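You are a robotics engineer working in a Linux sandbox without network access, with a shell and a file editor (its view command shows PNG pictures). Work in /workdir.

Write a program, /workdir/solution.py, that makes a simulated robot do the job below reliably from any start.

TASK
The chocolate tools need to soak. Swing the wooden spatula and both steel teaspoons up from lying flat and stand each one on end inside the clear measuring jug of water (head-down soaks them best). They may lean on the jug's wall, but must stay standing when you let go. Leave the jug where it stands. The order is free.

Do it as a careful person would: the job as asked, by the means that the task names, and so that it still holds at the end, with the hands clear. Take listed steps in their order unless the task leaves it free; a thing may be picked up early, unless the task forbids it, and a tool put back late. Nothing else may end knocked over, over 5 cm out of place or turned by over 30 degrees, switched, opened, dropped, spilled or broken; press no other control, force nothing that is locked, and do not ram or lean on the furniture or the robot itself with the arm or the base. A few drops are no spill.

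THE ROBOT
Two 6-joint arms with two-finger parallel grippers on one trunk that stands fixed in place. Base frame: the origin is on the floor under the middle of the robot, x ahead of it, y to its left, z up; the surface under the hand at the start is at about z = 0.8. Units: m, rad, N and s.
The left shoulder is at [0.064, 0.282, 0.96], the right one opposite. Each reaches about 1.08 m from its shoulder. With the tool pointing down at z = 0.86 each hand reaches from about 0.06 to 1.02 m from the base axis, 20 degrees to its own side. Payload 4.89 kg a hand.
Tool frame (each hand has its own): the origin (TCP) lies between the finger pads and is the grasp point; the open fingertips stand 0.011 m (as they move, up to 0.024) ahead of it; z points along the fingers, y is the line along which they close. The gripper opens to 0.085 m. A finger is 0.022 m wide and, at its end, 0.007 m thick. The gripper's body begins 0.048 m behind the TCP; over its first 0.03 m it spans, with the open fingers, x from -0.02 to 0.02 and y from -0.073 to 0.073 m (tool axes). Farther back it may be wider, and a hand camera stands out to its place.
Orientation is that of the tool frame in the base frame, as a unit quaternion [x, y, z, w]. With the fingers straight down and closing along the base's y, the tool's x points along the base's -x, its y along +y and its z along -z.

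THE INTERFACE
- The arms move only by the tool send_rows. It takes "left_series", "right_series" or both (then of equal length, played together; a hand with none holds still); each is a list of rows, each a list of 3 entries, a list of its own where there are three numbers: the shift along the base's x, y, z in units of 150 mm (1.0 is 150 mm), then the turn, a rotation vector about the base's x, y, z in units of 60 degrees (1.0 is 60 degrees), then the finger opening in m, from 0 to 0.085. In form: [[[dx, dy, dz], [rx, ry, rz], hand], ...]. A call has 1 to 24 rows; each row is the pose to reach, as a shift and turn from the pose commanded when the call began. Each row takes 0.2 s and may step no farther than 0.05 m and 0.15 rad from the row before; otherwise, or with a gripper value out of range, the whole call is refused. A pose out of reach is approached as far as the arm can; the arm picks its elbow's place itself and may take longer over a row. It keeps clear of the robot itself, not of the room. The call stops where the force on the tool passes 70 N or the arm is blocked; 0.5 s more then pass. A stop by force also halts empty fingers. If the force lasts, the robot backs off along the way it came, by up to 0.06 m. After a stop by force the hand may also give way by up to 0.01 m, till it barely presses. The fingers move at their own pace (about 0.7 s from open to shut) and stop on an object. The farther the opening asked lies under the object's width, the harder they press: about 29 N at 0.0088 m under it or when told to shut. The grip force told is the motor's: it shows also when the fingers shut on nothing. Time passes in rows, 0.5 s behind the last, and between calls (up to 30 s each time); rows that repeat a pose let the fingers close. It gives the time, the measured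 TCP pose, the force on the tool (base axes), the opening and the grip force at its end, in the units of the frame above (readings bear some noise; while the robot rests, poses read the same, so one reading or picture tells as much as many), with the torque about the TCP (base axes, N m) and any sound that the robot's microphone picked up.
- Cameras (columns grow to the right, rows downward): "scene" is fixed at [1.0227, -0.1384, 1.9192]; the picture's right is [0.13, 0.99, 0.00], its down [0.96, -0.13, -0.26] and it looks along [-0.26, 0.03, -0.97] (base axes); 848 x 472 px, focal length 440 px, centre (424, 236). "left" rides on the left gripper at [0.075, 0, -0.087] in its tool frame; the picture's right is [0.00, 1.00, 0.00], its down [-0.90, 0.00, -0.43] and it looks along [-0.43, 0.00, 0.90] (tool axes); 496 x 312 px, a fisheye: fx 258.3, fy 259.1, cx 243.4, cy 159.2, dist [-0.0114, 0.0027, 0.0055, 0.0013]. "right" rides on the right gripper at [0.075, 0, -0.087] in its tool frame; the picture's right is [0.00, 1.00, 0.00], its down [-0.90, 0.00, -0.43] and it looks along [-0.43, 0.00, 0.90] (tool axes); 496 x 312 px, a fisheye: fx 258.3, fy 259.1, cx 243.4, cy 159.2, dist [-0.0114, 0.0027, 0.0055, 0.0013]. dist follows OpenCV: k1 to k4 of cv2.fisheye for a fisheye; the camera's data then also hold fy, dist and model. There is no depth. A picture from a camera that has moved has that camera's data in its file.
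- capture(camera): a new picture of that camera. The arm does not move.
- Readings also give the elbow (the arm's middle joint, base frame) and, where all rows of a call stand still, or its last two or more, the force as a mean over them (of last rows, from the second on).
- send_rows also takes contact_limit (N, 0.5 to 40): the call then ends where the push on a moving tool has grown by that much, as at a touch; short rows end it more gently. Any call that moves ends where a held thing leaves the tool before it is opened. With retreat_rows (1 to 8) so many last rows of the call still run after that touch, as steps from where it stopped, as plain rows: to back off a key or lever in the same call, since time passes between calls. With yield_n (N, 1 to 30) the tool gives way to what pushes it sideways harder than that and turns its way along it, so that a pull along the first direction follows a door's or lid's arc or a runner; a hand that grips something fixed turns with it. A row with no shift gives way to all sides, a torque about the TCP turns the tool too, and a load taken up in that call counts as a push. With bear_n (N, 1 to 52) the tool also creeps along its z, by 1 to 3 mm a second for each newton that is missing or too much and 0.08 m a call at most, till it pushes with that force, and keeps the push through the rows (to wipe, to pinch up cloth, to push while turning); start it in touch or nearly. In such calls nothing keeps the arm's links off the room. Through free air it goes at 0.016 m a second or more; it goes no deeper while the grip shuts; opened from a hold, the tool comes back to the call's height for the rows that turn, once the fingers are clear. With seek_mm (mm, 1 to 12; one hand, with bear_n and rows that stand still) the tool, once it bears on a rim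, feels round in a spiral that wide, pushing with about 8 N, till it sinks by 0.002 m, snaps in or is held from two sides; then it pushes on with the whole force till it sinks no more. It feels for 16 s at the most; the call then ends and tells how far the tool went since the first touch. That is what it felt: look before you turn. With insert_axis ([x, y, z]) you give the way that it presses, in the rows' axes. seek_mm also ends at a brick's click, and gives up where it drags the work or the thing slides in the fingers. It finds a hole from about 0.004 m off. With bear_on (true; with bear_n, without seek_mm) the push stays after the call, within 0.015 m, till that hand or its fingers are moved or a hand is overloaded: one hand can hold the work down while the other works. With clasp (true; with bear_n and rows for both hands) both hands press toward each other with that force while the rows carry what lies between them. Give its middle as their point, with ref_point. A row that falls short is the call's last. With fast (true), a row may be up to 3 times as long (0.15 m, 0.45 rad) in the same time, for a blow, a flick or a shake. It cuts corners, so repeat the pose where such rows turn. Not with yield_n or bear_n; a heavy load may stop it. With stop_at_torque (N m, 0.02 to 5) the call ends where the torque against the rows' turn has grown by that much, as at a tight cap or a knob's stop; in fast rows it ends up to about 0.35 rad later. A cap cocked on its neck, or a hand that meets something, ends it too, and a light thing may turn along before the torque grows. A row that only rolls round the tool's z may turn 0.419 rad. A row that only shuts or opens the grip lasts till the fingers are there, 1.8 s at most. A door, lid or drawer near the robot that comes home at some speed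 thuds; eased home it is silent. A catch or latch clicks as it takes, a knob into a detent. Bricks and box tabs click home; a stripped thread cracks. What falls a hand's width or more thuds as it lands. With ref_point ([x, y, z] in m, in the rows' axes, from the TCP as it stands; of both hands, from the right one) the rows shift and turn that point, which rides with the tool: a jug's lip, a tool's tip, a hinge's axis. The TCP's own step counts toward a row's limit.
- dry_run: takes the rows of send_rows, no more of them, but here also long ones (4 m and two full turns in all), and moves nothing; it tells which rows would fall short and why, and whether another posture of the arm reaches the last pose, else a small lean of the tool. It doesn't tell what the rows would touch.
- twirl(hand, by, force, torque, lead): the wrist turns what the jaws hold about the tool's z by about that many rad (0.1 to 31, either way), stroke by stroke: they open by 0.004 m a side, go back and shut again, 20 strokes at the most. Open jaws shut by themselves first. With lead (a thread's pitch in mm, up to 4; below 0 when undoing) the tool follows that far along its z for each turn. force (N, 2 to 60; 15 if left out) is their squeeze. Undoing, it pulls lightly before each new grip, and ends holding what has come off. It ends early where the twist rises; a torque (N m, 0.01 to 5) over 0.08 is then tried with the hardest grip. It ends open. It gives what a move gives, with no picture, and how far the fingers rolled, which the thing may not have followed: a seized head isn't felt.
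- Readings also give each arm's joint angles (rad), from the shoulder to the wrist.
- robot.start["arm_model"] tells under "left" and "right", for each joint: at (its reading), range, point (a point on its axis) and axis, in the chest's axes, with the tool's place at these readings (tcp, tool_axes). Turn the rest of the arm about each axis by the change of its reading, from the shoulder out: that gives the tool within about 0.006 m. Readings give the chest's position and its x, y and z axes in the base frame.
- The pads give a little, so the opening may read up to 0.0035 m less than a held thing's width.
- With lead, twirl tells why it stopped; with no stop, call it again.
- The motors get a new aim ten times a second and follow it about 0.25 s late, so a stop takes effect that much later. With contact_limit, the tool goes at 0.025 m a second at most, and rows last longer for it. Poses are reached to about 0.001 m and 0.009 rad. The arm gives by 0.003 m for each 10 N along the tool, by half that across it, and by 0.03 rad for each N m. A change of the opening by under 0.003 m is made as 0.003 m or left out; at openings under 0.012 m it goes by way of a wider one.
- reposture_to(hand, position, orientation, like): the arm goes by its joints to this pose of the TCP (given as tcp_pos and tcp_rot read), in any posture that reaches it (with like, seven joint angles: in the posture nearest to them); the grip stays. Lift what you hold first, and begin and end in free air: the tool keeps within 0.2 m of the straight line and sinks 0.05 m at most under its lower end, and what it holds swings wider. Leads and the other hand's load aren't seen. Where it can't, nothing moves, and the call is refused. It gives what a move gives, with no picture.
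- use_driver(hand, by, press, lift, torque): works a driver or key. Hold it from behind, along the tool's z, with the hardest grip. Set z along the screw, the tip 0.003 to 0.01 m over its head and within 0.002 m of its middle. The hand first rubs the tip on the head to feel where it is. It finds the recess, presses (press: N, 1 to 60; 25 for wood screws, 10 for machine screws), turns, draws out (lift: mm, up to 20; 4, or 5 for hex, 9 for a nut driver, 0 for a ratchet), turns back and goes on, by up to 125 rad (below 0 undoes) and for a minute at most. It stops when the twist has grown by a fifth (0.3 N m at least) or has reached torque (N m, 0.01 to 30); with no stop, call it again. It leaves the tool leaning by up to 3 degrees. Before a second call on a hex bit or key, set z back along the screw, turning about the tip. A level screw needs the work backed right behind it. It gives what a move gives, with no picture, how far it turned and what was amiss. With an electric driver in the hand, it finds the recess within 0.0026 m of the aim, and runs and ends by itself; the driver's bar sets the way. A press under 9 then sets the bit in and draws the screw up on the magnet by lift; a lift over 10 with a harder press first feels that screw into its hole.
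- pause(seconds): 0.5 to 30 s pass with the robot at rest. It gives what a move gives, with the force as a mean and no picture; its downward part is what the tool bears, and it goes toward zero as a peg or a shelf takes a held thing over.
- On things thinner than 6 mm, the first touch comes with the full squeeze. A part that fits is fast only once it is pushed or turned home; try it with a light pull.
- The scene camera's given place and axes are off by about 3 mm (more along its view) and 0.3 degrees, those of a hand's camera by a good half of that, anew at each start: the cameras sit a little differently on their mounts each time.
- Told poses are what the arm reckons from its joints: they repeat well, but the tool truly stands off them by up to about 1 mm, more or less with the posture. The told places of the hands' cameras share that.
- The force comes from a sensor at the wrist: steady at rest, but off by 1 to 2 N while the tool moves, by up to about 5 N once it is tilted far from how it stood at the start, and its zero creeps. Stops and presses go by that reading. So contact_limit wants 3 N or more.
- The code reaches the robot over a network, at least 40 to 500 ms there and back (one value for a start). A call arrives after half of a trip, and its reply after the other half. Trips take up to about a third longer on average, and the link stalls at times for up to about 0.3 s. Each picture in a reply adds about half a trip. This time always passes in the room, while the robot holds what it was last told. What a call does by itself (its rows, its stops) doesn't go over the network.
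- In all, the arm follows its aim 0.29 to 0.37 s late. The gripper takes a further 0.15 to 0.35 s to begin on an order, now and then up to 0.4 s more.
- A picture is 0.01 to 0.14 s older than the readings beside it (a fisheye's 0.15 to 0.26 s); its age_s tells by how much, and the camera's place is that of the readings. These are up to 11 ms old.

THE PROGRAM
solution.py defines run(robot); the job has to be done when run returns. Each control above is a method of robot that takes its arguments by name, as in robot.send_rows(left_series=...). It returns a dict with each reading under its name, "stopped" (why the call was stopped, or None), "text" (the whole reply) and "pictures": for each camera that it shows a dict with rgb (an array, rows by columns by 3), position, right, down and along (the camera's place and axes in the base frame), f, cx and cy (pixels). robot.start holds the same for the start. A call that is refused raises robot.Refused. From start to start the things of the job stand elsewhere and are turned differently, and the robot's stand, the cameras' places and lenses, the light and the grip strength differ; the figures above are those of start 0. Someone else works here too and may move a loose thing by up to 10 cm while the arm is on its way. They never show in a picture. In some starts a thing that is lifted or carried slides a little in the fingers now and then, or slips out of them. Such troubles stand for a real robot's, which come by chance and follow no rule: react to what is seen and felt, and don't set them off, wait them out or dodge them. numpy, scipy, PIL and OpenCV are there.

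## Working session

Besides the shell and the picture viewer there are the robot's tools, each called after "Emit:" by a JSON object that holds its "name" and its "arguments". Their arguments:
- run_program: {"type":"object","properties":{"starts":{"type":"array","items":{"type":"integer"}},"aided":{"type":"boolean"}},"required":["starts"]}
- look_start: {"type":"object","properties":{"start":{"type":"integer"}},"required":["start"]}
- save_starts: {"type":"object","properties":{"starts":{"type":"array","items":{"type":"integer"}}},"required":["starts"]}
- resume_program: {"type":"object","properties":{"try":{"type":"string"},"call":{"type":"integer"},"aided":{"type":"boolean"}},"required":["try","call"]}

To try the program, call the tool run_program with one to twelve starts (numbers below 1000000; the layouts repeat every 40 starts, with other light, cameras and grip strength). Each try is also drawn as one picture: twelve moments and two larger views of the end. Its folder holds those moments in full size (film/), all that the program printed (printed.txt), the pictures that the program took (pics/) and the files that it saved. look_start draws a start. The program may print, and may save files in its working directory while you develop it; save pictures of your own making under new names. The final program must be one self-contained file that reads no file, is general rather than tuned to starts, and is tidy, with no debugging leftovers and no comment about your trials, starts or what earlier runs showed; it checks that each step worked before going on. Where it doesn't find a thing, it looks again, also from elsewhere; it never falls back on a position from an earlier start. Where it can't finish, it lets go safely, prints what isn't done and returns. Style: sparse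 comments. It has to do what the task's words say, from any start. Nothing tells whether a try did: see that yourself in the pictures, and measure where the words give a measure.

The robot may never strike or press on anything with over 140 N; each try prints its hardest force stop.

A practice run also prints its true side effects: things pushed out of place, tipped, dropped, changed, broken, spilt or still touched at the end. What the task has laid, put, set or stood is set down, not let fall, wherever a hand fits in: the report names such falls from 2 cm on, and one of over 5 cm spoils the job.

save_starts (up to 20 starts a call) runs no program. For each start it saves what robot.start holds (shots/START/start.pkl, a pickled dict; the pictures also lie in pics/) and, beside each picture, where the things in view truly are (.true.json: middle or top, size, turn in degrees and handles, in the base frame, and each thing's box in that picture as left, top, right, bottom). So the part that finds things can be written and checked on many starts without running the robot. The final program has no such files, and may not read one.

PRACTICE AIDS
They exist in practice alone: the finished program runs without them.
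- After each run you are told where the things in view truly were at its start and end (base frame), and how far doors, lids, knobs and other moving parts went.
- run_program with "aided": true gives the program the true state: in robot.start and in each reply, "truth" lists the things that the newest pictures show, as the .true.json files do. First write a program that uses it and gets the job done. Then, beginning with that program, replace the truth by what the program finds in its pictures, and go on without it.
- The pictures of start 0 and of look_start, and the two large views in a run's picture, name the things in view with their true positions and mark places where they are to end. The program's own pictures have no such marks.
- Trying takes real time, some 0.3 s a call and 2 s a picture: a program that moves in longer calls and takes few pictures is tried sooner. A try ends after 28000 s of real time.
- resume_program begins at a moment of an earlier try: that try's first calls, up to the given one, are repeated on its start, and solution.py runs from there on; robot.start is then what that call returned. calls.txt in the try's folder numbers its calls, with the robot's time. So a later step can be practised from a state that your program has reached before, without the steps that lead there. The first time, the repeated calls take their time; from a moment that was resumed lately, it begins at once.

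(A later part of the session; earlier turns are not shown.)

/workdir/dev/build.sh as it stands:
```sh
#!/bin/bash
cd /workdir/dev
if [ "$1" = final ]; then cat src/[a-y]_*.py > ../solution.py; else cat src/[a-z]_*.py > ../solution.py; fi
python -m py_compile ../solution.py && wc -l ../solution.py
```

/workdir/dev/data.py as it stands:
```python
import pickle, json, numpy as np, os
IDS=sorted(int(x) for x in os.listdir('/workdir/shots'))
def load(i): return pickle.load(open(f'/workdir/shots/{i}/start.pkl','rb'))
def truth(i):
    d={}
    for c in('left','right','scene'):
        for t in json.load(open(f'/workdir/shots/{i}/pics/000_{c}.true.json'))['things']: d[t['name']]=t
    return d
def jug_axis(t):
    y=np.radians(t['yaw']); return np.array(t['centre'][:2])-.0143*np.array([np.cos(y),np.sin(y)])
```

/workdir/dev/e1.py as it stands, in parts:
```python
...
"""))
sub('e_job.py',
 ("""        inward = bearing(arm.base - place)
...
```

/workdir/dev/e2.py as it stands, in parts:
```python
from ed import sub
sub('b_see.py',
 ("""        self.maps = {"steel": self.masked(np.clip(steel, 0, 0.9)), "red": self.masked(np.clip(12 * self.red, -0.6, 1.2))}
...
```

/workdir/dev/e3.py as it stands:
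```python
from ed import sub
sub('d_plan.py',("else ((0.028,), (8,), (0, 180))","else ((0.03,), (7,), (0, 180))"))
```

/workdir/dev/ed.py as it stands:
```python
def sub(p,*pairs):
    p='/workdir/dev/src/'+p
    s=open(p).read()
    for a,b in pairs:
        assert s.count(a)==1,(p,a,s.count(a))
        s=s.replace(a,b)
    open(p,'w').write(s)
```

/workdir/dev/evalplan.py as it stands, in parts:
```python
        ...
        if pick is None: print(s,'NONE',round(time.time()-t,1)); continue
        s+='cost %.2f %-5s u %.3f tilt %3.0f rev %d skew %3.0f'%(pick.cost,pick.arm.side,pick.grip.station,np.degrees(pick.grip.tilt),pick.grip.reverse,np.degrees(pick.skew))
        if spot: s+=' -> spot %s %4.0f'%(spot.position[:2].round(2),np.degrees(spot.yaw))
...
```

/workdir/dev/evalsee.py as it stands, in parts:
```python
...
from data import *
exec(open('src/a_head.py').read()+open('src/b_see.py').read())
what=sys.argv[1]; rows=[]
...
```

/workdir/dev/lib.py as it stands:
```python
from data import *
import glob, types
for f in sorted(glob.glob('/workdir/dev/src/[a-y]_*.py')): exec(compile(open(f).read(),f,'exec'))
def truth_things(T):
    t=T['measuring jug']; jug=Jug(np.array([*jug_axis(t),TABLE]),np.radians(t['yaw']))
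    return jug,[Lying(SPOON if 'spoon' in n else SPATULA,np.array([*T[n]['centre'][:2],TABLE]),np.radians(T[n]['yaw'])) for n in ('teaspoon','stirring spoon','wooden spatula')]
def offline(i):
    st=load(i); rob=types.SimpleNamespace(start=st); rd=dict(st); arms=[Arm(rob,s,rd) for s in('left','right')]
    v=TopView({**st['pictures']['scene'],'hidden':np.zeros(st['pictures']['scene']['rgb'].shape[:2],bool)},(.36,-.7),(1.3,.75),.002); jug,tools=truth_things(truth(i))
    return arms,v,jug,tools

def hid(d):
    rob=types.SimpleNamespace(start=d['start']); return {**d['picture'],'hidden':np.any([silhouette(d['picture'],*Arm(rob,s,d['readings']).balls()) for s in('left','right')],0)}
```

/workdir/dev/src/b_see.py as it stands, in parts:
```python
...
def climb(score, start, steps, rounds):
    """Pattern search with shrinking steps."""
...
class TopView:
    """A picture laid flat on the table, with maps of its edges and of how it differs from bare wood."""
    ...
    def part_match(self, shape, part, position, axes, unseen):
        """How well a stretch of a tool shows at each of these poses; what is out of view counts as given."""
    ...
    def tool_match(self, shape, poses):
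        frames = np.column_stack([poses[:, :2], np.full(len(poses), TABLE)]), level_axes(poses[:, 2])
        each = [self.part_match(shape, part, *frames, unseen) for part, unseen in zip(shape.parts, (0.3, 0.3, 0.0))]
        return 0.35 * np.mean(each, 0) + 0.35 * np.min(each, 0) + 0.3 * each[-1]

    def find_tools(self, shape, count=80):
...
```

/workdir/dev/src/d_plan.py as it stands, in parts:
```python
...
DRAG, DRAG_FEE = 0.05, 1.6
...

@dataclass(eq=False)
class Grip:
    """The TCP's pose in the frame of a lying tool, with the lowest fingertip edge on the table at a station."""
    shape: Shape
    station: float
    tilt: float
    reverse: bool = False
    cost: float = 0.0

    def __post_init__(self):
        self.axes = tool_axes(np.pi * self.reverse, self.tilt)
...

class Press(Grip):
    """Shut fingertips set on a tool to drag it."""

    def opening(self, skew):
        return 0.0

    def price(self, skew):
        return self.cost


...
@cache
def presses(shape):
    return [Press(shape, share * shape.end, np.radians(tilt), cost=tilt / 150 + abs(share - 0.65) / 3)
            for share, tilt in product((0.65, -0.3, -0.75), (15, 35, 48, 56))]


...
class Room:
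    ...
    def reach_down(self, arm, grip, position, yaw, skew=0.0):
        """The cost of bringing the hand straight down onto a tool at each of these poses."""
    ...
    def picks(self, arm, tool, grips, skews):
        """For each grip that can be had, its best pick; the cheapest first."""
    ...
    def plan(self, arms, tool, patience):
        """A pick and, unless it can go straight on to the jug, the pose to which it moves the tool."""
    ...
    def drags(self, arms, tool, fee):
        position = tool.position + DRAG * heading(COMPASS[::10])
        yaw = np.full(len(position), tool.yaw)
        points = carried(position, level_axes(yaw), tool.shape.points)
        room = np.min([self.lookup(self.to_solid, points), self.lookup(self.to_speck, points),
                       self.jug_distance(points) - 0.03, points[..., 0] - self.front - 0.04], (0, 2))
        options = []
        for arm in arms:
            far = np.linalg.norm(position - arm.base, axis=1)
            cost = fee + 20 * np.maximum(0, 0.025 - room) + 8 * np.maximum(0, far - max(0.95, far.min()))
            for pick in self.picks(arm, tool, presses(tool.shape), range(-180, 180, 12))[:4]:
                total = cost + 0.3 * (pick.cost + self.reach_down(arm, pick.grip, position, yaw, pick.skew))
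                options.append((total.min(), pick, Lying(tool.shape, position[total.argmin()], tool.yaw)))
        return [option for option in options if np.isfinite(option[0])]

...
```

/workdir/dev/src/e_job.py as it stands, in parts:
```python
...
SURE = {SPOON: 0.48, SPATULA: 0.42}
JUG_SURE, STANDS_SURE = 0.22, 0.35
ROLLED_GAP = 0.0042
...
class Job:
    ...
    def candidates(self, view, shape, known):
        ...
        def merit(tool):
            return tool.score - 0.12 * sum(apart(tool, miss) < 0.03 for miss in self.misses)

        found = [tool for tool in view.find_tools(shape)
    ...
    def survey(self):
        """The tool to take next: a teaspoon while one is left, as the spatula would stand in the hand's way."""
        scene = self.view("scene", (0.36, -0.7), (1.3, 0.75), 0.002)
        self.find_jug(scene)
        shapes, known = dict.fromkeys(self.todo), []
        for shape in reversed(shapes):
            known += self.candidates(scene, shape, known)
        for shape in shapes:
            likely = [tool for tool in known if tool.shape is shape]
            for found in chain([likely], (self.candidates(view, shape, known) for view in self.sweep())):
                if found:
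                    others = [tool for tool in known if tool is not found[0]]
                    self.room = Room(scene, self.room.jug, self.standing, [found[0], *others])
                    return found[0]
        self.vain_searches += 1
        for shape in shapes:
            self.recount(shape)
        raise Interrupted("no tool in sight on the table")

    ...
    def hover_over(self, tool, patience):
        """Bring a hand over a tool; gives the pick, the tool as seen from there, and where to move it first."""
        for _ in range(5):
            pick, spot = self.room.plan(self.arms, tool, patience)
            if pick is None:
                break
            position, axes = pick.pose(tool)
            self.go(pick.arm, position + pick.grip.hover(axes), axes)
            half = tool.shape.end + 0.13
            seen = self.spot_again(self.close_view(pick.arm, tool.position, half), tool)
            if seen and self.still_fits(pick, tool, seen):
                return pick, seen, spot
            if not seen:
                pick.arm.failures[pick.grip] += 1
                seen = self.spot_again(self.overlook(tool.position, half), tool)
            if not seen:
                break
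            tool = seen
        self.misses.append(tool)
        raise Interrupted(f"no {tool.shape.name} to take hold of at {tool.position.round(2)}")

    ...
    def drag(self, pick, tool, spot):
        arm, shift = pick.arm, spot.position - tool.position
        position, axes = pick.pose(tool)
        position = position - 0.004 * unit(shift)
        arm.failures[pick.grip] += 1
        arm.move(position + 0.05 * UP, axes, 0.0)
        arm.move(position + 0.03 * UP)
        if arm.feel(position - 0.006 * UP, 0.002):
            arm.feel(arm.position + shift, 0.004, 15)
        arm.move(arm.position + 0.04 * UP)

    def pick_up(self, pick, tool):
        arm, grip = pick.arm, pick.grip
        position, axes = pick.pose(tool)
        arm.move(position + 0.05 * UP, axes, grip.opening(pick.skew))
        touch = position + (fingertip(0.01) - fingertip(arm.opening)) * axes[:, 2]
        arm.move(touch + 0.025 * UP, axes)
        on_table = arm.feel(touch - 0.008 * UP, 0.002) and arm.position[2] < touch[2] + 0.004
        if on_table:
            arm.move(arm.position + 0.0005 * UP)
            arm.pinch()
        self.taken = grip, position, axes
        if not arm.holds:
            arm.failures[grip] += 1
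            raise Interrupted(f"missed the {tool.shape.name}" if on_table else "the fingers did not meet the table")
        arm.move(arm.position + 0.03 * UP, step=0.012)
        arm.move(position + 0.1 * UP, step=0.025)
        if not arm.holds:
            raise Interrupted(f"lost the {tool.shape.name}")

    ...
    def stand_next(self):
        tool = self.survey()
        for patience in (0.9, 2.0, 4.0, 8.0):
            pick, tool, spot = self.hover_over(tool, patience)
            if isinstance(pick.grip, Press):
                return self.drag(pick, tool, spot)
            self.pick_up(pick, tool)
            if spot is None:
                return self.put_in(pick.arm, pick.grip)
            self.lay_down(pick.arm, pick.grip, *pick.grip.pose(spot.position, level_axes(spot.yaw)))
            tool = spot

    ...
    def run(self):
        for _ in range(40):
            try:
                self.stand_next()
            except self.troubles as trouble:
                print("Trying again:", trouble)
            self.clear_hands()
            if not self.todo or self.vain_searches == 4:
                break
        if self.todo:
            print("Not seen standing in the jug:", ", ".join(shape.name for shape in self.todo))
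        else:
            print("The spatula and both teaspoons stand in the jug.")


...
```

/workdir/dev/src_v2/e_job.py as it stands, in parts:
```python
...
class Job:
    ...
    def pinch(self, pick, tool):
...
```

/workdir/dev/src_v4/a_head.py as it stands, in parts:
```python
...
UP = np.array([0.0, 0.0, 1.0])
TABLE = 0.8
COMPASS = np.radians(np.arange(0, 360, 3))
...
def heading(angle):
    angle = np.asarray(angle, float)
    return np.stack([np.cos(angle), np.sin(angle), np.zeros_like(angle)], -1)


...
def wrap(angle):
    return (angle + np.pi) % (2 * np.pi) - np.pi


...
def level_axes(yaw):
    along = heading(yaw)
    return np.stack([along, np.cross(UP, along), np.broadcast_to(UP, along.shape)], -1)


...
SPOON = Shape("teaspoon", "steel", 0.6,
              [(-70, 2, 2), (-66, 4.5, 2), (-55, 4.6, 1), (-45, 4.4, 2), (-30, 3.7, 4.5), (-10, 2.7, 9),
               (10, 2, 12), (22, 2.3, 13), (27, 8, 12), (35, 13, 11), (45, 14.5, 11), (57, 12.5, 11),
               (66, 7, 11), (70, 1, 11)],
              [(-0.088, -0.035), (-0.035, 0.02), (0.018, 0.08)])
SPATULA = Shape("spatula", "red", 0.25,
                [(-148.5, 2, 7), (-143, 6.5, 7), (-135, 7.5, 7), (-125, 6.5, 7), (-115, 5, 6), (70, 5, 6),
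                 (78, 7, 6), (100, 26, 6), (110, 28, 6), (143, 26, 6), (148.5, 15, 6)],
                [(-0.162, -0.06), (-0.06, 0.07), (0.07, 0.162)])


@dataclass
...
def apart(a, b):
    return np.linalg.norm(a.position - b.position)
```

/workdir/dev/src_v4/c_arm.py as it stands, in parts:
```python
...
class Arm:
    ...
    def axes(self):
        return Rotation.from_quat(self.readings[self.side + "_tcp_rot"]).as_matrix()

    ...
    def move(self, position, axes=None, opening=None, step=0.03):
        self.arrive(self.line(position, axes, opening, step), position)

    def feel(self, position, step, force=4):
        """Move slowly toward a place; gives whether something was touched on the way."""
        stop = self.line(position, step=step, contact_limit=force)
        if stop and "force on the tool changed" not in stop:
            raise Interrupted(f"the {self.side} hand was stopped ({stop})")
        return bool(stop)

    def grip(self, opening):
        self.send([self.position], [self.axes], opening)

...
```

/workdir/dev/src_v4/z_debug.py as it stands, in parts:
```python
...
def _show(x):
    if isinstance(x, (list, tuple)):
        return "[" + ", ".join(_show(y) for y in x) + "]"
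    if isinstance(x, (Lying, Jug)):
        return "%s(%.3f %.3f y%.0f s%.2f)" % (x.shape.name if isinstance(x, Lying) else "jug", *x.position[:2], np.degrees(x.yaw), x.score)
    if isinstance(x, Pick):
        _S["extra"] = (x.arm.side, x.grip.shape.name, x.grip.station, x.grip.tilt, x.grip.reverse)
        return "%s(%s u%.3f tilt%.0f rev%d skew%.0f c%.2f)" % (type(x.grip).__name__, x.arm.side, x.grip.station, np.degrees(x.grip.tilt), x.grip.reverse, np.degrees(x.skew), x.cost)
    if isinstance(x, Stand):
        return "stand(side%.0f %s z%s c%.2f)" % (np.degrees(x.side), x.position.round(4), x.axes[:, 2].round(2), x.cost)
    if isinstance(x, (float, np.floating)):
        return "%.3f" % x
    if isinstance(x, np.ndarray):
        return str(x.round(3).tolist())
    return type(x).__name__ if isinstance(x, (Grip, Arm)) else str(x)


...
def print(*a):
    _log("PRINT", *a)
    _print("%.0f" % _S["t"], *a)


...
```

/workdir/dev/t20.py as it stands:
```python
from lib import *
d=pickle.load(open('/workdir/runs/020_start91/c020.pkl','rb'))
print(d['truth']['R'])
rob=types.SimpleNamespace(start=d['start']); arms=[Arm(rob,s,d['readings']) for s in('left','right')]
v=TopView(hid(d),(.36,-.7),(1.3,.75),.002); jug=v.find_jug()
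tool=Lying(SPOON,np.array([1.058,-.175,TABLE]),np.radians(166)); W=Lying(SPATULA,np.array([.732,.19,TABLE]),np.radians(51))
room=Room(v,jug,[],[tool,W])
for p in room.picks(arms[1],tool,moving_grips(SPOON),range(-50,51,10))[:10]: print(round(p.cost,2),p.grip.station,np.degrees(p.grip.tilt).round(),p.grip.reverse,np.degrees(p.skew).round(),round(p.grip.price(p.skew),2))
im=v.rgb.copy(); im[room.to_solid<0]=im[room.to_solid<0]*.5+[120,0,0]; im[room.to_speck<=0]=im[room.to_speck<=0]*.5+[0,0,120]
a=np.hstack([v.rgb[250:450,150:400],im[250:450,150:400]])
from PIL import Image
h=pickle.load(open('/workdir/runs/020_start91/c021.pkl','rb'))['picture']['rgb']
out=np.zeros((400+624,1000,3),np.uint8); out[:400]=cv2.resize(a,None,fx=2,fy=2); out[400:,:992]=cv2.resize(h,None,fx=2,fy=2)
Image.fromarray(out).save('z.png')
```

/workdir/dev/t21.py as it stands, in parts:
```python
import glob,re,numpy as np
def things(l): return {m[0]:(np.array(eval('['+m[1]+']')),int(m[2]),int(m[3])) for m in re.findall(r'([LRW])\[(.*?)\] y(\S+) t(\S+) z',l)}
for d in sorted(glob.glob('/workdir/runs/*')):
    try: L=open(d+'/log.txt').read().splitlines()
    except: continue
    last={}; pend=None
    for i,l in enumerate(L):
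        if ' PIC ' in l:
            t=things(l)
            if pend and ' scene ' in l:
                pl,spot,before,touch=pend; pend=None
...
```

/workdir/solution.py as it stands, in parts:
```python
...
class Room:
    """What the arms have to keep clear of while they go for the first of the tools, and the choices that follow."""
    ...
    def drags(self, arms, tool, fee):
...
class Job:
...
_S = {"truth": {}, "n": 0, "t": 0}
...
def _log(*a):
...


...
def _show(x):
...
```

```bash
cd /workdir/dev; cat t15.py; cat > t22.py <<'EOF'
from lib import *
import sys
base=TopView.tool_match
def make(pitch,top):
    M=Rotation.from_euler('Y',pitch).as_matrix()@np.diag([1,1,-1])
    def tm(self,shape,poses):
        frames = np.column_stack([poses[:, :2], np.full(len(poses), TABLE+top)]), level_axes(poses[:, 2])@M
        each = [self.part_match(shape, part, *frames, unseen) for part, unseen in zip(shape.parts, (0.3, 0.3, 0.0))]
        return 0.35 * np.mean(each, 0) + 0.35 * np.min(each, 0) + 0.3 * each[-1]
    return tm
n=0
for f in sorted(glob.glob('/workdir/runs/0[12][7890]_*/c*.pkl')):
    d=pickle.load(open(f,'rb'))
    if 'hover_over' not in d['tag']: continue
    for k in 'LR':
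        t=d['now'].get(k)
        if not t or t['centre'][2]>.82 or d['extra'][1]!='teaspoon': continue
        c=np.array([*t['centre'][:2],TABLE]); s=d['camera']
        if np.linalg.norm(np.array(d['readings'][s+'_tcp_pos'])[:2]-c[:2])>.17: continue
        if t['tilt']<90:
            n+=1
            if n%12: continue
        v=TopView(hid(d),c-.2,c+.2,.001); out=[]
        for tm in (base,make(0,.014),make(.07,.015)):
            p,val=climb(lambda P:tm(v,SPOON,P),[*c[:2],np.radians(t['yaw'])],(.006,.006,.08),7)
            e=(np.array([*p[:2],TABLE])-c)@level_axes(np.radians(t['yaw']))
            out.append('%.2f (%3.0f %3.0f %3.0f)'%(val,e[0]*1000,e[1]*1000,np.degrees(wrap(p[2]-np.radians(t['yaw'])))))
        print(f[14:].ljust(24),'t%3d'%t['tilt'],*out)
EOF
OMP_NUM_THREADS=1 python t22.py | sort -k2,3
```

```text
from lib import *
import re,collections,sys
S=collections.defaultdict(list)
for r in sorted(sum([glob.glob('/workdir/runs/'+a+'*') for a in sys.argv[1:]],[])):
    L=open(r+'/log.txt').read().split('\n'); T={}
    for l in L:
        if ' PIC ' in l:
            p=l.split(); n=p[2]; tag='scene' if p[3]=='scene' else p[4].split('/')[-1]
            if 'look_at_jug' in tag: continue
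            for k,c,y in re.findall(r'([LRWJ])\[(.*?)\] y(\S+) t',l): T[k]=np.array(eval(c)),float(y)
            kind=tag
        if 'FIND_TOOLS' in l:
            f=re.findall(r'(\w+)\((\S+) (\S+) y(\S+) s([-0-9.]+)\)',l); bestfalse=None
            for name,x,y,yaw,s in f:
                p=np.array([float(x),float(y)]); ks='LR' if name=='teaspoon' else 'W'
                true=any(np.linalg.norm(T[k][0][:2]-p)<.025 and abs(wrap(np.radians(T[k][1]-float(yaw))))<.3 and T[k][0][2]<.83 for k in ks if k in T)
                near=any(np.linalg.norm(T[k][0][:2]-p)<(.06 if k!='W' else .1) for k in ks if k in T)
                w=T['W']; q=(np.array([*p,0])-w[0]*[1,1,0])@level_axes(np.radians(w[1])); onW=name=='teaspoon' and abs(q[0])<.17 and abs(q[1])<.03
                reach=min(np.linalg.norm(p-b) for b in np.array([[.06,.42],[.06,-.42]]))
                S[name,kind,'true' if true else 'onW' if onW else 'near' if near else 'false' if reach<1.2 else 'far'].append((float(s),r[14:]+':'+n,p,reach))
for k in sorted(S):
    v=sorted(S[k],key=lambda a:a[0]); 
    if k[2]=='true': print(k,len(v),'median %.2f'%v[len(v)//2][0],'LOW',[(a[0],a[1]) for a in v[:5]])
    elif k[2]!='far': print(k,len(v),'HIGH',[(a[0],a[1],a[2].tolist()) for a in v[::-1][:4]])
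017_start54/c003.pkl     t  0 0.71 (  2   2  -0) 0.68 (  7   1  -3) 0.67 (  7   1  -3)
018_start40/c003.pkl     t  0 0.69 (  1   2  -1) 0.55 ( -2   2   1) 0.50 ( 11  -1  -4)
019_start83/c029.pkl     t  0 0.82 (  1  -3  -0) 0.81 (  6  -3  -0) 0.79 (  8  -3  -0)
019_start96/c003.pkl     t  0 0.77 (  0   0  -0) 0.73 (  1   0   0) 0.71 (  1   0   0)
019_start99/c009.pkl     t  0 0.81 (  1   1   1) 0.71 (  2   1  -3) 0.68 (  1   1  -4)
020_start86/c004.pkl     t  0 0.76 ( -0  -1  -0) 0.75 (  4  -1  -0) 0.73 (  7  -1  -0)
020_start94/c004.pkl     t  0 0.84 (  2  -0   1) 0.82 (  6  -0   1) 0.79 (  9  -0   1)
020_start98/c013.pkl     t  3 0.70 ( -1   0  -0) 0.67 (  4  -0  -1) 0.65 (  7  -0  -1)
017_start56/c009.pkl     t  5 0.78 ( -1   1  -1) 0.60 (  0  -0  -1) 0.57 (  6   0   2)
018_start43/c008.pkl     t  5 0.87 ( -2  -2   0) 0.86 (  0  -2  -0) 0.85 (  2  -2  -1)
018_start46/c004.pkl     t  5 0.82 ( -1   0  -0) 0.79 (  5   0  -0) 0.77 (  7   0  -1)
017_start45/c011.pkl     t 13 0.76 (  3   0   2) 0.65 (  3   0   2) 0.61 (  7   0   2)
018_start41/c018.pkl     t 13 0.54 (  1   1   1) 0.47 (  1  -7  -1) 0.48 (  1  -7   0)
019_start81/c012.pkl     t 13 0.43 (  1   2   1) 0.46 (  2  -8   0) 0.47 ( -1  -8   3)
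019_start82/c013.pkl     t 13 0.69 (  1  -2  -0) 0.67 (  9  -2  -1) 0.64 ( 13  -2  -1)
019_start85/c024.pkl     t 13 0.69 (  0  -1   1) 0.68 (  5  -1   1) 0.67 (  7  -0   1)
019_start90/c010.pkl     t 13 0.79 (  0   3   1) 0.77 (  5   2  -0) 0.76 (  7   2  -1)
019_start97/c008.pkl     t 13 0.82 (  0  -0   1) 0.82 (  5  -0   1) 0.81 (  6   0   1)
020_start59/c007.pkl     t 13 0.84 (  0  -0   1) 0.81 (  1  -0   0) 0.79 (  3  -0   0)
017_start19/c007.pkl     t 18 0.74 ( -1   1  -0) 0.73 (  3   1  -0) 0.73 (  4   1  -1)
017_start57/c018.pkl     t 18 0.73 ( -4  -1  -2) 0.72 ( -1  -1  -1) 0.71 (  1  -1  -1)
018_start50/c013.pkl     t 18 0.83 (  1   3  -1) 0.83 (  5   3  -0) 0.81 (  7   3  -0)
018_start53/c004.pkl     t 18 0.78 (  1  -1  -1) 0.76 (  6  -1  -1) 0.74 (  8  -1  -1)
020_start89/c004.pkl     t 18 0.59 (  1   2  -0) 0.58 (  7   2  -0) 0.57 (  9   2  -0)
020_start88/c012.pkl     t155 0.61 (  3   2   1) 0.55 ( -1  -0  -8) 0.51 ( -1   0 -11)
020_start91/c046.pkl     t176 0.41 ( -7   3   1) 0.42 ( -4   3   1) 0.42 ( -2   3   0)
020_start91/c053.pkl     t176 0.46 (  1   4   9) 0.56 ( -0   2   1) 0.56 (  1   3  -1)
020_start91/c048.pkl     t176 0.48 (  1   4   7) 0.55 ( -1   2   1) 0.56 (  1   2  -1)
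020_start91/c042.pkl     t176 0.49 (  1   3   3) 0.55 (  2   2   0) 0.56 (  3   2  -0)
020_start91/c050.pkl     t176 0.49 (  0   3   2) 0.54 (  1   2   1) 0.55 (  2   3  -0)
020_start91/c052.pkl     t176 0.50 ( -0   4   8) 0.56 ( -0   2   1) 0.57 (  2   2  -1)
020_start91/c040.pkl     t176 0.51 (  2   4   7) 0.56 ( -0   2   2) 0.57 (  1   2   0)
020_start91/c027.pkl     t176 0.56 (  5   3   3) 0.61 (  1   2   0) 0.62 (  2   2  -0)
020_start91/c038.pkl     t176 0.56 (  0   4   8) 0.62 ( -1   2   2) 0.62 (  1   2  -0)
020_start91/c032.pkl     t176 0.57 (  1   4   4) 0.61 ( -0   2   1) 0.62 (  2   2  -0)
020_start91/c034.pkl     t176 0.58 (  1   4   9) 0.64 ( -1   2   2) 0.65 (  1   2  -0)
020_start91/c029.pkl     t176 0.59 (  4   3   7) 0.64 (  2   2   1) 0.65 (  3   2   0)
020_start91/c031.pkl     t176 0.59 ( -1   4   8) 0.65 ( -2   2   2) 0.65 (  0   3   0)
020_start91/c023.pkl     t176 0.60 (  1   3   9) 0.73 (  0   1   2) 0.73 (  1   2   0)
019_start80/c018.pkl     t176 0.61 ( -7  -2  -1) 0.63 ( -2  -2  -2) 0.66 (  1  -2  -2)
019_start80/c021.pkl     t176 0.62 ( -7  -2  -2) 0.64 ( -2  -2  -1) 0.67 (  1  -2  -1)
017_start10/c019.pkl     t176 0.63 ( -4  -1   0) 0.68 (  0  -1   0) 0.70 (  3  -1   0)
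017_start56/c024.pkl     t176 0.63 ( -8  -4  -3) 0.68 ( -6  -3  -0) 0.71 ( -1  -3  -1)
017_start10/c016.pkl     t176 0.64 ( -6   0   0) 0.68 ( -3   1   1) 0.70 (  0   1   1)
020_start91/c021.pkl     t176 0.64 (  1   3   7) 0.73 (  1   2   2) 0.74 (  2   2   0)
020_start91/c044.pkl     t176 0.65 (  3   3   2) 0.65 (  5   2   1) 0.66 (  3   2  -1)
017_start10/c018.pkl     t176 0.66 (  1   1   1) 0.71 ( -1   1   1) 0.72 (  0   1   2)
017_start56/c022.pkl     t176 0.68 ( -9  -2  -0) 0.71 ( -5  -2  -0) 0.74 ( -1  -2   0)
020_start88/c014.pkl     t176 0.68 ( -5  -0  -0) 0.70 ( -2  -1  -0) 0.71 ( -0  -0  -0)
017_start56/c021.pkl     t176 0.69 ( -1  -1  -1) 0.71 ( -1   0   2) 0.72 ( -0   0   1)
017_start56/c020.pkl     t176 0.70 ( -5  -0  -0) 0.74 ( -1  -0   0) 0.76 (  2   0   1)
020_start91/c036.pkl     t176 0.72 (  4   3   0) 0.73 (  1   2  -0) 0.74 (  3   2  -1)
019_start99/c022.pkl     t176 0.73 ( -4  -0   2) 0.77 ( -2  -1  -0) 0.80 (  0  -1  -0)
020_start91/c025.pkl     t176 0.73 (  1   3   3) 0.73 ( -0   2   0) 0.75 (  4   2   0)
019_start99/c017.pkl     t176 0.76 ( -5  -1  -2) 0.79 (  0   0   0) 0.80 (  2   0   0)
020_start125/c005.pkl    t  0 0.79 (  3   0  -0) 0.72 (  6   0  -1) 0.72 ( 11  -0  -1)
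```

```bash
cd /workdir/dev; OMP_NUM_THREADS=1 python t15.py 017 018 019 020 | cut -c1-330
```

```text
('spatula', 'hover_over', 'false') 101 HIGH [(0.36, '019_start97:28', [0.528, 0.344]), (0.36, '017_start57:23', [0.552, 0.101]), (0.35, '019_start97:28', [0.54, 0.199]), (0.35, '018_start40:17', [0.978, 0.129])]
('spatula', 'hover_over', 'near') 77 HIGH [(0.38, '018_start49:17', [0.712, 0.283]), (0.38, '017_start57:23', [0.785, 0.299]), (0.38, '017_start47:16', [0.692, 0.136]), (0.36, '017_start3:18', [0.621, 0.452])]
('spatula', 'hover_over', 'true') 70 median 0.61 LOW [(0.25, '020_start88:27'), (0.25, '020_start91:70'), (0.26, '017_start48:17'), (0.27, '019_start87:14'), (0.31, '018_start51:22')]
('spatula', 'scene', 'false') 665 HIGH [(0.49, '017_start55:16', [1.099, 0.407]), (0.49, '017_start55:4', [1.099, 0.407]), (0.49, '017_start55:2', [1.1, 0.407]), (0.48, '018_start0:2', [1.15, 0.418])]
('spatula', 'scene', 'near') 135 HIGH [(0.45, '019_start97:9', [0.773, 0.304]), (0.45, '019_start97:7', [0.775, 0.301]), (0.45, '019_start97:2', [0.774, 0.301]), (0.44, '019_start97:5', [0.774, 0.304])]
('spatula', 'scene', 'true') 275 median 0.67 LOW [(0.34, '020_start98:9'), (0.37, '017_start57:17'), (0.37, '019_start81:19'), (0.38, '017_start45:8'), (0.4, '017_start55:16')]
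('teaspoon', 'hover_over', 'false') 828 HIGH [(0.48, '020_start125:5', [0.827, 0.184]), (0.48, '019_start99:13', [0.86, -0.134]), (0.48, '019_start81:3', [0.854, -0.109]), (0.47, '017_start55:5', [0.834, -0.139])]
('teaspoon', 'hover_over', 'near') 71 HIGH [(0.47, '020_start127:11', [0.905, 0.113]), (0.45, '019_start80:7', [0.712, -0.337]), (0.4, '020_start91:53', [1.06, -0.17]), (0.4, '019_start92:11', [0.714, -0.038])]
('teaspoon', 'hover_over', 'onW') 88 HIGH [(0.6, '019_start80:21', [0.793, 0.196]), (0.6, '019_start80:18', [0.793, 0.196]), (0.58, '019_start80:16', [0.758, 0.172]), (0.53, '018_start40:4', [0.725, 0.148])]
('teaspoon', 'hover_over', 'true') 332 median 0.76 LOW [(0.3, '019_start97:8'), (0.3, '020_start94:9'), (0.41, '020_start91:46'), (0.43, '020_start123:3'), (0.45, '018_start41:12')]
('teaspoon', 'overlook', 'false') 191 HIGH [(0.49, '017_start0:60', [1.196, -0.44]), (0.47, '020_start91:66', [0.968, 0.398]), (0.45, '020_start91:118', [0.516, 0.389]), (0.45, '020_start91:107', [0.572, 0.069])]
('teaspoon', 'overlook', 'near') 18 HIGH [(0.53, '020_start91:119', [1.067, -0.169]), (0.48, '020_start91:119', [1.085, -0.138]), (0.48, '020_start91:108', [1.086, -0.137]), (0.46, '020_start91:97', [1.087, -0.138])]
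('teaspoon', 'overlook', 'onW') 45 HIGH [(0.56, '020_start91:66', [0.687, 0.146]), (0.55, '017_start0:12', [0.797, 0.195]), (0.53, '020_start91:61', [0.693, 0.157]), (0.52, '020_start91:74', [0.669, 0.134])]
('teaspoon', 'overlook', 'true') 36 median 0.56 LOW [(0.38, '020_start91:56'), (0.38, '020_start91:64'), (0.38, '020_start91:116'), (0.39, '020_start91:72'), (0.39, '020_start91:83')]
('teaspoon', 'scene', 'false') 397 HIGH [(0.65, '017_start3:8', [1.216, 0.628]), (0.65, '017_start3:2', [1.216, 0.628]), (0.6, '017_start56:2', [1.222, 0.506]), (0.59, '020_start59:24', [1.23, 0.372])]
('teaspoon', 'scene', 'onW') 160 HIGH [(0.63, '020_start95:8', [0.608, 0.057]), (0.61, '020_start95:2', [0.608, 0.057]), (0.59, '020_start91:63', [0.665, 0.116]), (0.59, '019_start82:12', [0.677, 0.178])]
('teaspoon', 'scene', 'true') 330 median 0.77 LOW [(0.56, '020_start89:10'), (0.56, '020_start91:41'), (0.56, '020_start91:43'), (0.56, '020_start91:51'), (0.56, '020_start91:55')]
```

```bash
cd /workdir/dev; cat > e4.py <<'EOF'
from ed import sub
sub('a_head.py',
 ("""                [(-0.162, -0.06), (-0.06, 0.07), (0.07, 0.162)])
""","""                [(-0.162, -0.06), (-0.06, 0.07), (0.07, 0.162)])
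FACE_DOWN = Rotation.from_euler("Y", 0.07).as_matrix() * [1, 1, -1]
"""))
sub('b_see.py',
 ("""        frames = np.column_stack([poses[:, :2], np.full(len(poses), TABLE)]), level_axes(poses[:, 2])
        each = [self.part_match(shape, part, *frames, unseen) for part, unseen in zip(shape.parts, (0.3, 0.3, 0.0))]
        return 0.35 * np.mean(each, 0) + 0.35 * np.min(each, 0) + 0.3 * each[-1]
""","""        def match(level, axes):
            position = np.column_stack([poses[:, :2], np.full(len(poses), level)])
            each = [self.part_match(shape, part, position, axes, unseen)
                    for part, unseen in zip(shape.parts, (0.3, 0.3, 0.0))]
            return 0.35 * np.mean(each, 0) + 0.35 * np.min(each, 0) + 0.3 * each[-1]

        flat = level_axes(poses[:, 2])
        face_down = match(TABLE + 0.015, flat @ FACE_DOWN) - 0.04 if shape is SPOON else -1
        return np.maximum(match(TABLE, flat), face_down)
"""))
sub('d_plan.py',
 ("""class Press(Grip):
    \"\"\"Shut fingertips set on a tool to drag it.\"\"\"

    def opening(self, skew):
""","""@dataclass(eq=False)
class Hook(Grip):
    \"\"\"Shut fingertips set down in a teaspoon's bowl or beside a handle, to drag the tool.\"\"\"
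    beside: float = 0.0

    def pose(self, position, axes, skew=0.0):
        return super().pose(position + self.beside * axes[..., 1], axes, skew)

    def opening(self, skew):
"""),
 ("""def presses(shape):
    return [Press(shape, share * shape.end, np.radians(tilt), cost=tilt / 150 + abs(share - 0.65) / 3)
            for share, tilt in product((0.65, -0.3, -0.75), (15, 35, 48, 56))]
""","""def hooks(shape):
    places = list(product((0.005, -0.025) if shape is SPOON else (0.03, -0.06), (-0.024, 0.024)))
    return [Hook(shape, station, np.radians(tilt), cost=tilt / 150 + 20 * abs(beside), beside=beside)
            for (station, beside), tilt in product(places + [(0.046, 0.0)] * (shape is SPOON), (15, 35, 48, 56))]
"""),
 ("""        position = tool.position + DRAG * heading(COMPASS[::10])
        yaw = np.full(len(position), tool.yaw)
""","""        ways = COMPASS[::10]
        position, yaw = tool.position + DRAG * heading(ways), np.full(len(ways), tool.yaw)
"""),
 ("""            for pick in self.picks(arm, tool, presses(tool.shape), range(-180, 180, 12))[:4]:
                total = cost + 0.3 * (pick.cost + self.reach_down(arm, pick.grip, position, yaw, pick.skew))
                options""","""            for pick in self.picks(arm, tool, hooks(tool.shape), range(-180, 180, 12)):
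                hook = pick.grip
                total = (cost + 0.5 * pick.cost + 0.3 * self.reach_down(arm, hook, position, yaw, pick.skew)
                         + 0.5 * arm.failures[hook.station, hook.beside])
                total[hook.beside * np.sin(tool.yaw - ways) < 0.7 * abs(hook.beside)] = np.inf
                options"""))
sub('e_job.py',
 ("isinstance(pick.grip, Press)","isinstance(pick.grip, Hook)"),
 ("""        arm.failures[pick.grip] += 1
        arm.move(position + 0.05 * UP, axes, 0.0)""","""        arm.failures[pick.grip.station, pick.grip.beside] += 1
        arm.move(position + 0.05 * UP, axes, 0.0)"""),
 ("""            arm.feel(arm.position + shift, 0.004, 15)""","""            arm.feel(arm.position + 1.2 * shift, 0.004, 15)"""),
 ("""JUG_SURE, STANDS_SURE""","""WIDEST_GAP = {SPOON: 0.0105, SPATULA: 0.016}
JUG_SURE, STANDS_SURE"""),
 ("""            arm.pinch()
        self.taken""","""            arm.pinch()
            if arm.gap > WIDEST_GAP[tool.shape]:
                arm.grip(max(0.034, arm.gap + 0.01))
                self.misses.append(tool)
        self.taken"""),
 ("""            return tool.score - 0.12 * sum(apart(tool, miss) < 0.03 for miss in self.misses)
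""","""            return tool.score + 0.03 * self.vain_searches - 0.12 * sum(apart(tool, miss) < 0.03 for miss in self.misses)
"""),
 ("""        self.vain_searches += 1
""","""        self.vain_searches += 1
        self.misses.clear()
"""),
 ("for _ in range(40):","for _ in range(60):"))
sub('z_debug.py',("""x.grip.reverse, np.degrees(x.skew), x.cost)""","""x.grip.reverse, np.degrees(x.skew), x.cost) + (" beside %.3f" % x.grip.beside if isinstance(x.grip, Hook) else "")"""))
EOF
python e4.py; awk 'length>120{print FILENAME": "FNR": "length}' src/[a-y]_*.py; ./build.sh; cat >> t20.py <<'EOF'
for i in range(6):
    pick,spot=room.plan(arms,tool,.9)
    print(type(pick.grip).__name__,round(pick.cost,2),pick.grip.station,getattr(pick.grip,'beside',None),np.degrees(pick.grip.tilt).round(),np.degrees(pick.skew).round(),spot.position)
    if isinstance(pick.grip,Hook): pick.arm.failures[pick.grip.station,pick.grip.beside]+=1
    else: pick.arm.failures[pick.grip]+=1
EOF
export OMP_NUM_THREADS=1; python t20.py | tail -6;  sed -i 's/pick.grip.station,np.degrees(pick.grip.tilt)/pick.grip.station+getattr(pick.grip,"beside",0)*100,np.degrees(pick.grip.tilt)/' evalplan.py; python evalplan.py 1 2 3 5 7 10 12 16 19 | grep -v spatula | cut -c1-150
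```

```text
1408 ../solution.py
Hook 0.32 0.046 0.0 48.0 -108.0 [ 1.01469873 -0.2         0.8       ]
Grip 1.66 -0.03 None 48.0 40.0 [ 0.697 -0.32   0.8  ]
Hook 0.32 0.046 0.0 48.0 -108.0 [ 1.01469873 -0.2         0.8       ]
Grip 2.01 -0.03 None 40.0 30.0 [ 0.732 -0.32   0.8  ]
Grip 1.79 -0.03 None -40.0 30.0 [ 0.697 -0.32   0.8  ]
Grip 2.17 -0.012 None 40.0 40.0 [ 0.732 -0.32   0.8  ]
1 jug [0.79 0.03] front 0.63
   teaspoon [ 0.94 -0.15] yaw  146  cost 0.29 right u -0.012 tilt -15 rev 0 skew  10 -> spot [ 0.78 -0.2 ]  120 1.6s
   teaspoon [1.08 0.18] yaw -124  cost 0.32 left  u 0.046 tilt  48 rev 0 skew  84 -> spot [1.03 0.18] -124 1.9s
2 jug [ 0.68 -0.08] front 0.59
   teaspoon [ 1.02 -0.16] yaw  -73  cost 1.19 right u 0.003 tilt -40 rev 0 skew -40 -> spot [ 0.74 -0.36]  240 1.5s
   teaspoon [0.97 0.15] yaw  -63  cost 0.20 left  u -0.003 tilt -25 rev 1 skew   0 -> spot [0.74 0.36]  300 1.5s
3 jug [ 0.74 -0.29] front 0.58
   teaspoon [ 1.05 -0.16] yaw  -33  cost 1.30 right u 0.046 tilt  56 rev 0 skew  84 -> spot [ 1.02 -0.2 ]  -33 2.1s
   teaspoon [0.85 0.32] yaw  -54  cost 0.04 left  u -0.003 tilt   0 rev 0 skew   0 -> spot [0.73 0.24]   60 1.1s
5 jug [ 0.81 -0.27] front 0.63
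   teaspoon [ 0.96 -0.14] yaw  165  cost 0.10 right u 0.046 tilt  15 rev 0 skew -96 -> spot [ 0.92 -0.11]  165 2.5s
   teaspoon [0.98 0.18] yaw -165  cost 0.17 left  u 0.003 tilt -25 rev 0 skew   0 -> spot [0.78 0.12]   60 1.2s
7 jug [ 0.73 -0.12] front 0.53
   teaspoon [ 0.9  -0.22] yaw  -12  cost 0.04 right u -0.003 tilt   0 rev 0 skew   0 -> spot [ 0.68 -0.28]  340 2.0s
   teaspoon [0.93 0.12] yaw   15  cost 2.13 left  u -0.033 tilt  51 rev 0 skew   0 stand side 330 cost 0.13 2.3s
10 jug [ 0.82 -0.13] front 0.64
   teaspoon [ 1.04 -0.11] yaw  -58  cost 0.38 right u 0.046 tilt  56 rev 0 skew  96 -> spot [ 1.   -0.14]  -58 1.9s
   teaspoon [1.02 0.25] yaw  -19  cost 0.05 left  u -0.033 tilt  51 rev 0 skew   0 stand side 330 cost 0.28 0.0s
12 jug [ 0.66 -0.06] front 0.53
   teaspoon [ 1.   -0.12] yaw  -51  cost 1.24 right u -0.003 tilt -32 rev 1 skew  30 -> spot [ 0.68 -0.28]  340 1.2s
   teaspoon [1.06 0.21] yaw    3  cost 0.31 left  u -0.012 tilt -32 rev 1 skew   0 -> spot [0.65 0.16]  300 1.0s
16 jug [ 0.72 -0.16] front 0.57
   teaspoon [ 0.92 -0.26] yaw   30  cost 0.01 right u -0.033 tilt  56 rev 0 skew   0 stand side 10 cost 0.05 0.0s
   teaspoon [1.08 0.1 ] yaw -173  cost 1.44 left  u 0.003 tilt  48 rev 1 skew -30 -> spot [0.72 0.28]  300 0.9s
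19 jug [ 0.74 -0.08] front 0.58
   teaspoon [ 1.05 -0.11] yaw  176  cost 0.37 right u 0.046 tilt  56 rev 0 skew -108 -> spot [ 1.01 -0.14]  176 1.3s
   teaspoon [0.88 0.17] yaw  175  cost 0.04 left  u -0.003 tilt   0 rev 0 skew   0 -> spot [0.73 0.16]  260 0.9s
```

```bash
cd /workdir/dev; cat > zz_force.py <<'EOF'


_plan0 = Room.plan
_drag0 = Job.drag
_S["drags"] = Counter()
def _plan(self, arms, tool, patience):
    if _S["drags"][tool.shape] < (4 if tool.shape is SPOON else 2):
        o = [x for x in self.drags(arms, tool, 0) if x[1].grip.beside]
        if o:
            r = min(o, key=lambda x: x[0])[1:]
            _log("FORCED PLAN", _show(r))
            return r
    return _plan0(self, arms, tool, patience)
def _drag(self, *a):
    _S["drags"][a[1].shape] += 1
    return _drag0(self, *a)
Room.plan = _plan
Job.drag = _drag
EOF
./build.sh; cat zz_force.py >> ../solution.py; python -m py_compile ../solution.py; sed -i 's/Press\\((.\*?) rev.\*?skew(\\S+) .\*?\\), (\\w+)/(?:Press|Hook)\\((.*?) rev.*?skew(\\S+ c.*?), (\\w+)/; s#/workdir/runs/\*#/workdir/runs/'"'"'+__import__("sys").argv[1]+'"'"'*#' t21.py; grep -n "search\|glob" t21.py; awk '$0 ~ /^ *(2[0-3][0-9]) /' ../runs/020_start91/calls.txt | head -5; grep -n "35[0-9]\.[0-9]" ../runs/020_start91/calls.txt | cut -c1-120 | head
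```

```text
1408 ../solution.py
1:import glob,re,numpy as np
3:for d in sorted(glob.glob('/workdir/runs/'+__import__("sys").argv[1]+'*')):
17:            m=re.search(r'(?:Press|Hook)\((.*?) rev.*?skew(\S+ c.*?), (\w+)\((\S+) (\S+)',plan)
18:            if m: pend=(m.group(3)+' '+m.group(1)+' skew'+m.group(2),np.array([float(m.group(4)),float(m.group(5))]),dict(last),re.search(r', (\S+)\] gap',l).group(1))
200 348.0 s send_rows
201 348.2 s dry_run
202 350.7 s send_rows
203 351.9 s pause
204 352.2 s capture
202:202 350.7 s send_rows
203:203 351.9 s pause
204:204 352.2 s capture
205:205 352.7 s dry_run
206:206 357.7 s send_rows
207:207 358.9 s pause
208:208 359.2 s capture
736:736 1350.8 s dry_run
737:737 1353.7 s send_rows
738:738 1355.0 s pause
```

Emit:
{"name": "run_program", "arguments": {"starts": [120,121,122,124,131,139], "aided": true}}

```text
start 120: the program ran to its end; ended at 762 s after 394 calls; force stops 0; side effects: none; picture: runs/021_start120/film.png
truly, at the start (base frame, m): stirring spoon middle [1.002, 0.149, 0.807], turned -149.0 degrees; measuring jug middle [0.713, -0.133, 0.872], turned 130.0 degrees; teaspoon middle [1.075, -0.215, 0.807], turned 5.0 degrees; wooden spatula middle [0.738, 0.145, 0.806], turned -145.0 degrees
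truly, at the end (base frame, m): stirring spoon middle [0.759, -0.151, 0.872], turned 174.0 degrees; measuring jug middle [0.713, -0.133, 0.872], turned 130.0 degrees; teaspoon middle [0.714, -0.111, 0.871], turned -65.0 degrees; wooden spatula middle [0.69, -0.184, 0.951], turned 53.0 degrees
221 Trying again: the left hand did not arrive (stopped in row 3 (left hand): the held thing left the tool; the commanded pose is now the measured one)
459 Trying again: the teaspoon has rolled in the fingers
761 The spatula and both teaspoons stand in the jug.

start 121: the program ran to its end; ended at 628 s after 315 calls; force stops 0; side effects: none; picture: runs/021_start121/film.png
truly, at the start (base frame, m): stirring spoon middle [1.082, 0.175, 0.807], turned -124.0 degrees; measuring jug middle [0.775, 0.019, 0.872], turned -139.0 degrees; teaspoon middle [0.942, -0.148, 0.807], turned 146.0 degrees; wooden spatula middle [0.746, 0.299, 0.806], turned -23.0 degrees
truly, at the end (base frame, m): stirring spoon middle [0.771, -0.004, 0.872], turned 65.0 degrees; measuring jug middle [0.775, 0.019, 0.872], turned -139.0 degrees; teaspoon middle [0.822, 0.03, 0.872], turned -174.0 degrees; wooden spatula middle [0.759, 0.072, 0.951], turned -53.0 degrees
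627 The spatula and both teaspoons stand in the jug.

start 122: the program ran to its end; ended at 680 s after 378 calls; force stops 0; side effects: none; picture: runs/021_start122/film.png
truly, at the start (base frame, m): stirring spoon middle [0.971, 0.15, 0.807], turned -63.0 degrees; measuring jug middle [0.692, -0.068, 0.872], turned 45.0 degrees; teaspoon middle [1.016, -0.16, 0.807], turned -73.0 degrees; wooden spatula middle [0.749, 0.212, 0.806], turned 27.0 degrees
truly, at the end (base frame, m): stirring spoon middle [0.673, -0.112, 0.872], turned 81.0 degrees; measuring jug middle [0.692, -0.068, 0.872], turned 45.0 degrees; teaspoon middle [0.715, -0.065, 0.872], turned -158.0 degrees; wooden spatula middle [0.643, -0.046, 0.952], turned -38.0 degrees
384 Trying again: the teaspoon has rolled in the fingers
679 The spatula and both teaspoons stand in the jug.

start 124: the program ran to its end; ended at 773 s after 457 calls; force stops 0; side effects: none; picture: runs/021_start124/film.png
truly, at the start (base frame, m): stirring spoon middle [0.835, 0.155, 0.807], turned -39.0 degrees; measuring jug middle [0.689, -0.153, 0.872], turned -140.0 degrees; teaspoon middle [0.994, -0.214, 0.807], turned 32.0 degrees; wooden spatula middle [0.667, 0.146, 0.806], turned -75.0 degrees
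truly, at the end (base frame, m): stirring spoon middle [0.694, -0.179, 0.872], turned 85.0 degrees; measuring jug middle [0.689, -0.153, 0.872], turned -140.0 degrees; teaspoon middle [0.734, -0.145, 0.871], turned -176.0 degrees; wooden spatula middle [0.667, -0.104, 0.951], turned -50.0 degrees
truly, parts that move: ink pad lid turns from 0 (shut) to 178 (open) degrees: 178 at the start, 178 to 178 on the way, 178 at the end
242 Trying again: the teaspoon has rolled in the fingers
298 Trying again: the teaspoon has rolled in the fingers
346 Trying again: the right hand did not arrive (stopped in row 3 (right hand): the held thing left the tool; the commanded pose is now the measured one)
476 Trying again: the teaspoon has rolled in the fingers
536 Trying again: the left hand did not arrive (stopped in row 6 (left hand): the held thing left the tool; the commanded pose is now the measured one)
772 The spatula and both teaspoons stand in the jug.

start 131: the program ran to its end; ended at 518 s after 314 calls; force stops 0; side effects: none; picture: runs/021_start131/film.png
truly, at the start (base frame, m): stirring spoon middle [0.957, 0.087, 0.807], turned -40.0 degrees; measuring jug middle [0.734, -0.133, 0.872], turned -112.0 degrees; teaspoon middle [0.957, -0.196, 0.807], turned 162.0 degrees; wooden spatula middle [0.732, 0.19, 0.806], turned 51.0 degrees
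truly, at the end (base frame, m): stirring spoon middle [0.77, -0.137, 0.872], turned 144.0 degrees; measuring jug middle [0.734, -0.133, 0.872], turned -112.0 degrees; teaspoon middle [0.73, -0.085, 0.872], turned -67.0 degrees; wooden spatula middle [0.702, -0.155, 0.95], turned 38.0 degrees
518 The spatula and both teaspoons stand in the jug.

start 139: the program ran to its end; ended at 1447 s after 737 calls; force stops 0; side effects: none; picture: runs/021_start139/film.png
truly, at the start (base frame, m): stirring spoon middle [0.883, 0.166, 0.807], turned 175.0 degrees; measuring jug middle [0.731, -0.095, 0.872], turned -124.0 degrees; teaspoon middle [1.052, -0.113, 0.807], turned 176.0 degrees; wooden spatula middle [0.731, 0.353, 0.806], turned 1.0 degrees
truly, at the end (base frame, m): stirring spoon middle [0.721, -0.057, 0.871], turned -56.0 degrees; measuring jug middle [0.732, -0.095, 0.872], turned -123.0 degrees; teaspoon middle [0.772, -0.076, 0.87], turned -168.0 degrees; wooden spatula middle [0.727, -0.132, 0.951], turned 81.0 degrees
truly, parts that move: ink pad lid turns from 0 (shut) to 178 (open) degrees: 178 at the start, 178 to 178 on the way, 178 at the end
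262 Trying again: the right hand did not arrive (stopped in row 4 (right hand): the held thing left the tool; the commanded pose is now the measured one)
343 Trying again: the left hand did not arrive (stopped in row 13 (left hand): the held thing left the tool; the commanded pose is now the measured one)
509 Trying again: the teaspoon does not get down to the jug's floor
598 Trying again: the right hand did not arrive (stopped in row 6 (right hand): the held thing left the tool; the commanded pose is now the measured one)
707 Trying again: lost the teaspoon
749 Trying again: the left hand did not arrive (stopped in row 3 (left hand): the held thing left the tool; the commanded pose is now the measured one)
786 Trying again: the fingers did not meet the table
824 Trying again: the fingers did not meet the table
858 Trying again: the fingers did not meet the table
1017 Trying again: the right hand did not arrive (stopped in row 3 (right hand): the held thing left the tool; the commanded pose is now the measured one)
1194 Trying again: the teaspoon does not get down to the jug's floor
1446 The spatula and both teaspoons stand in the jug.
```

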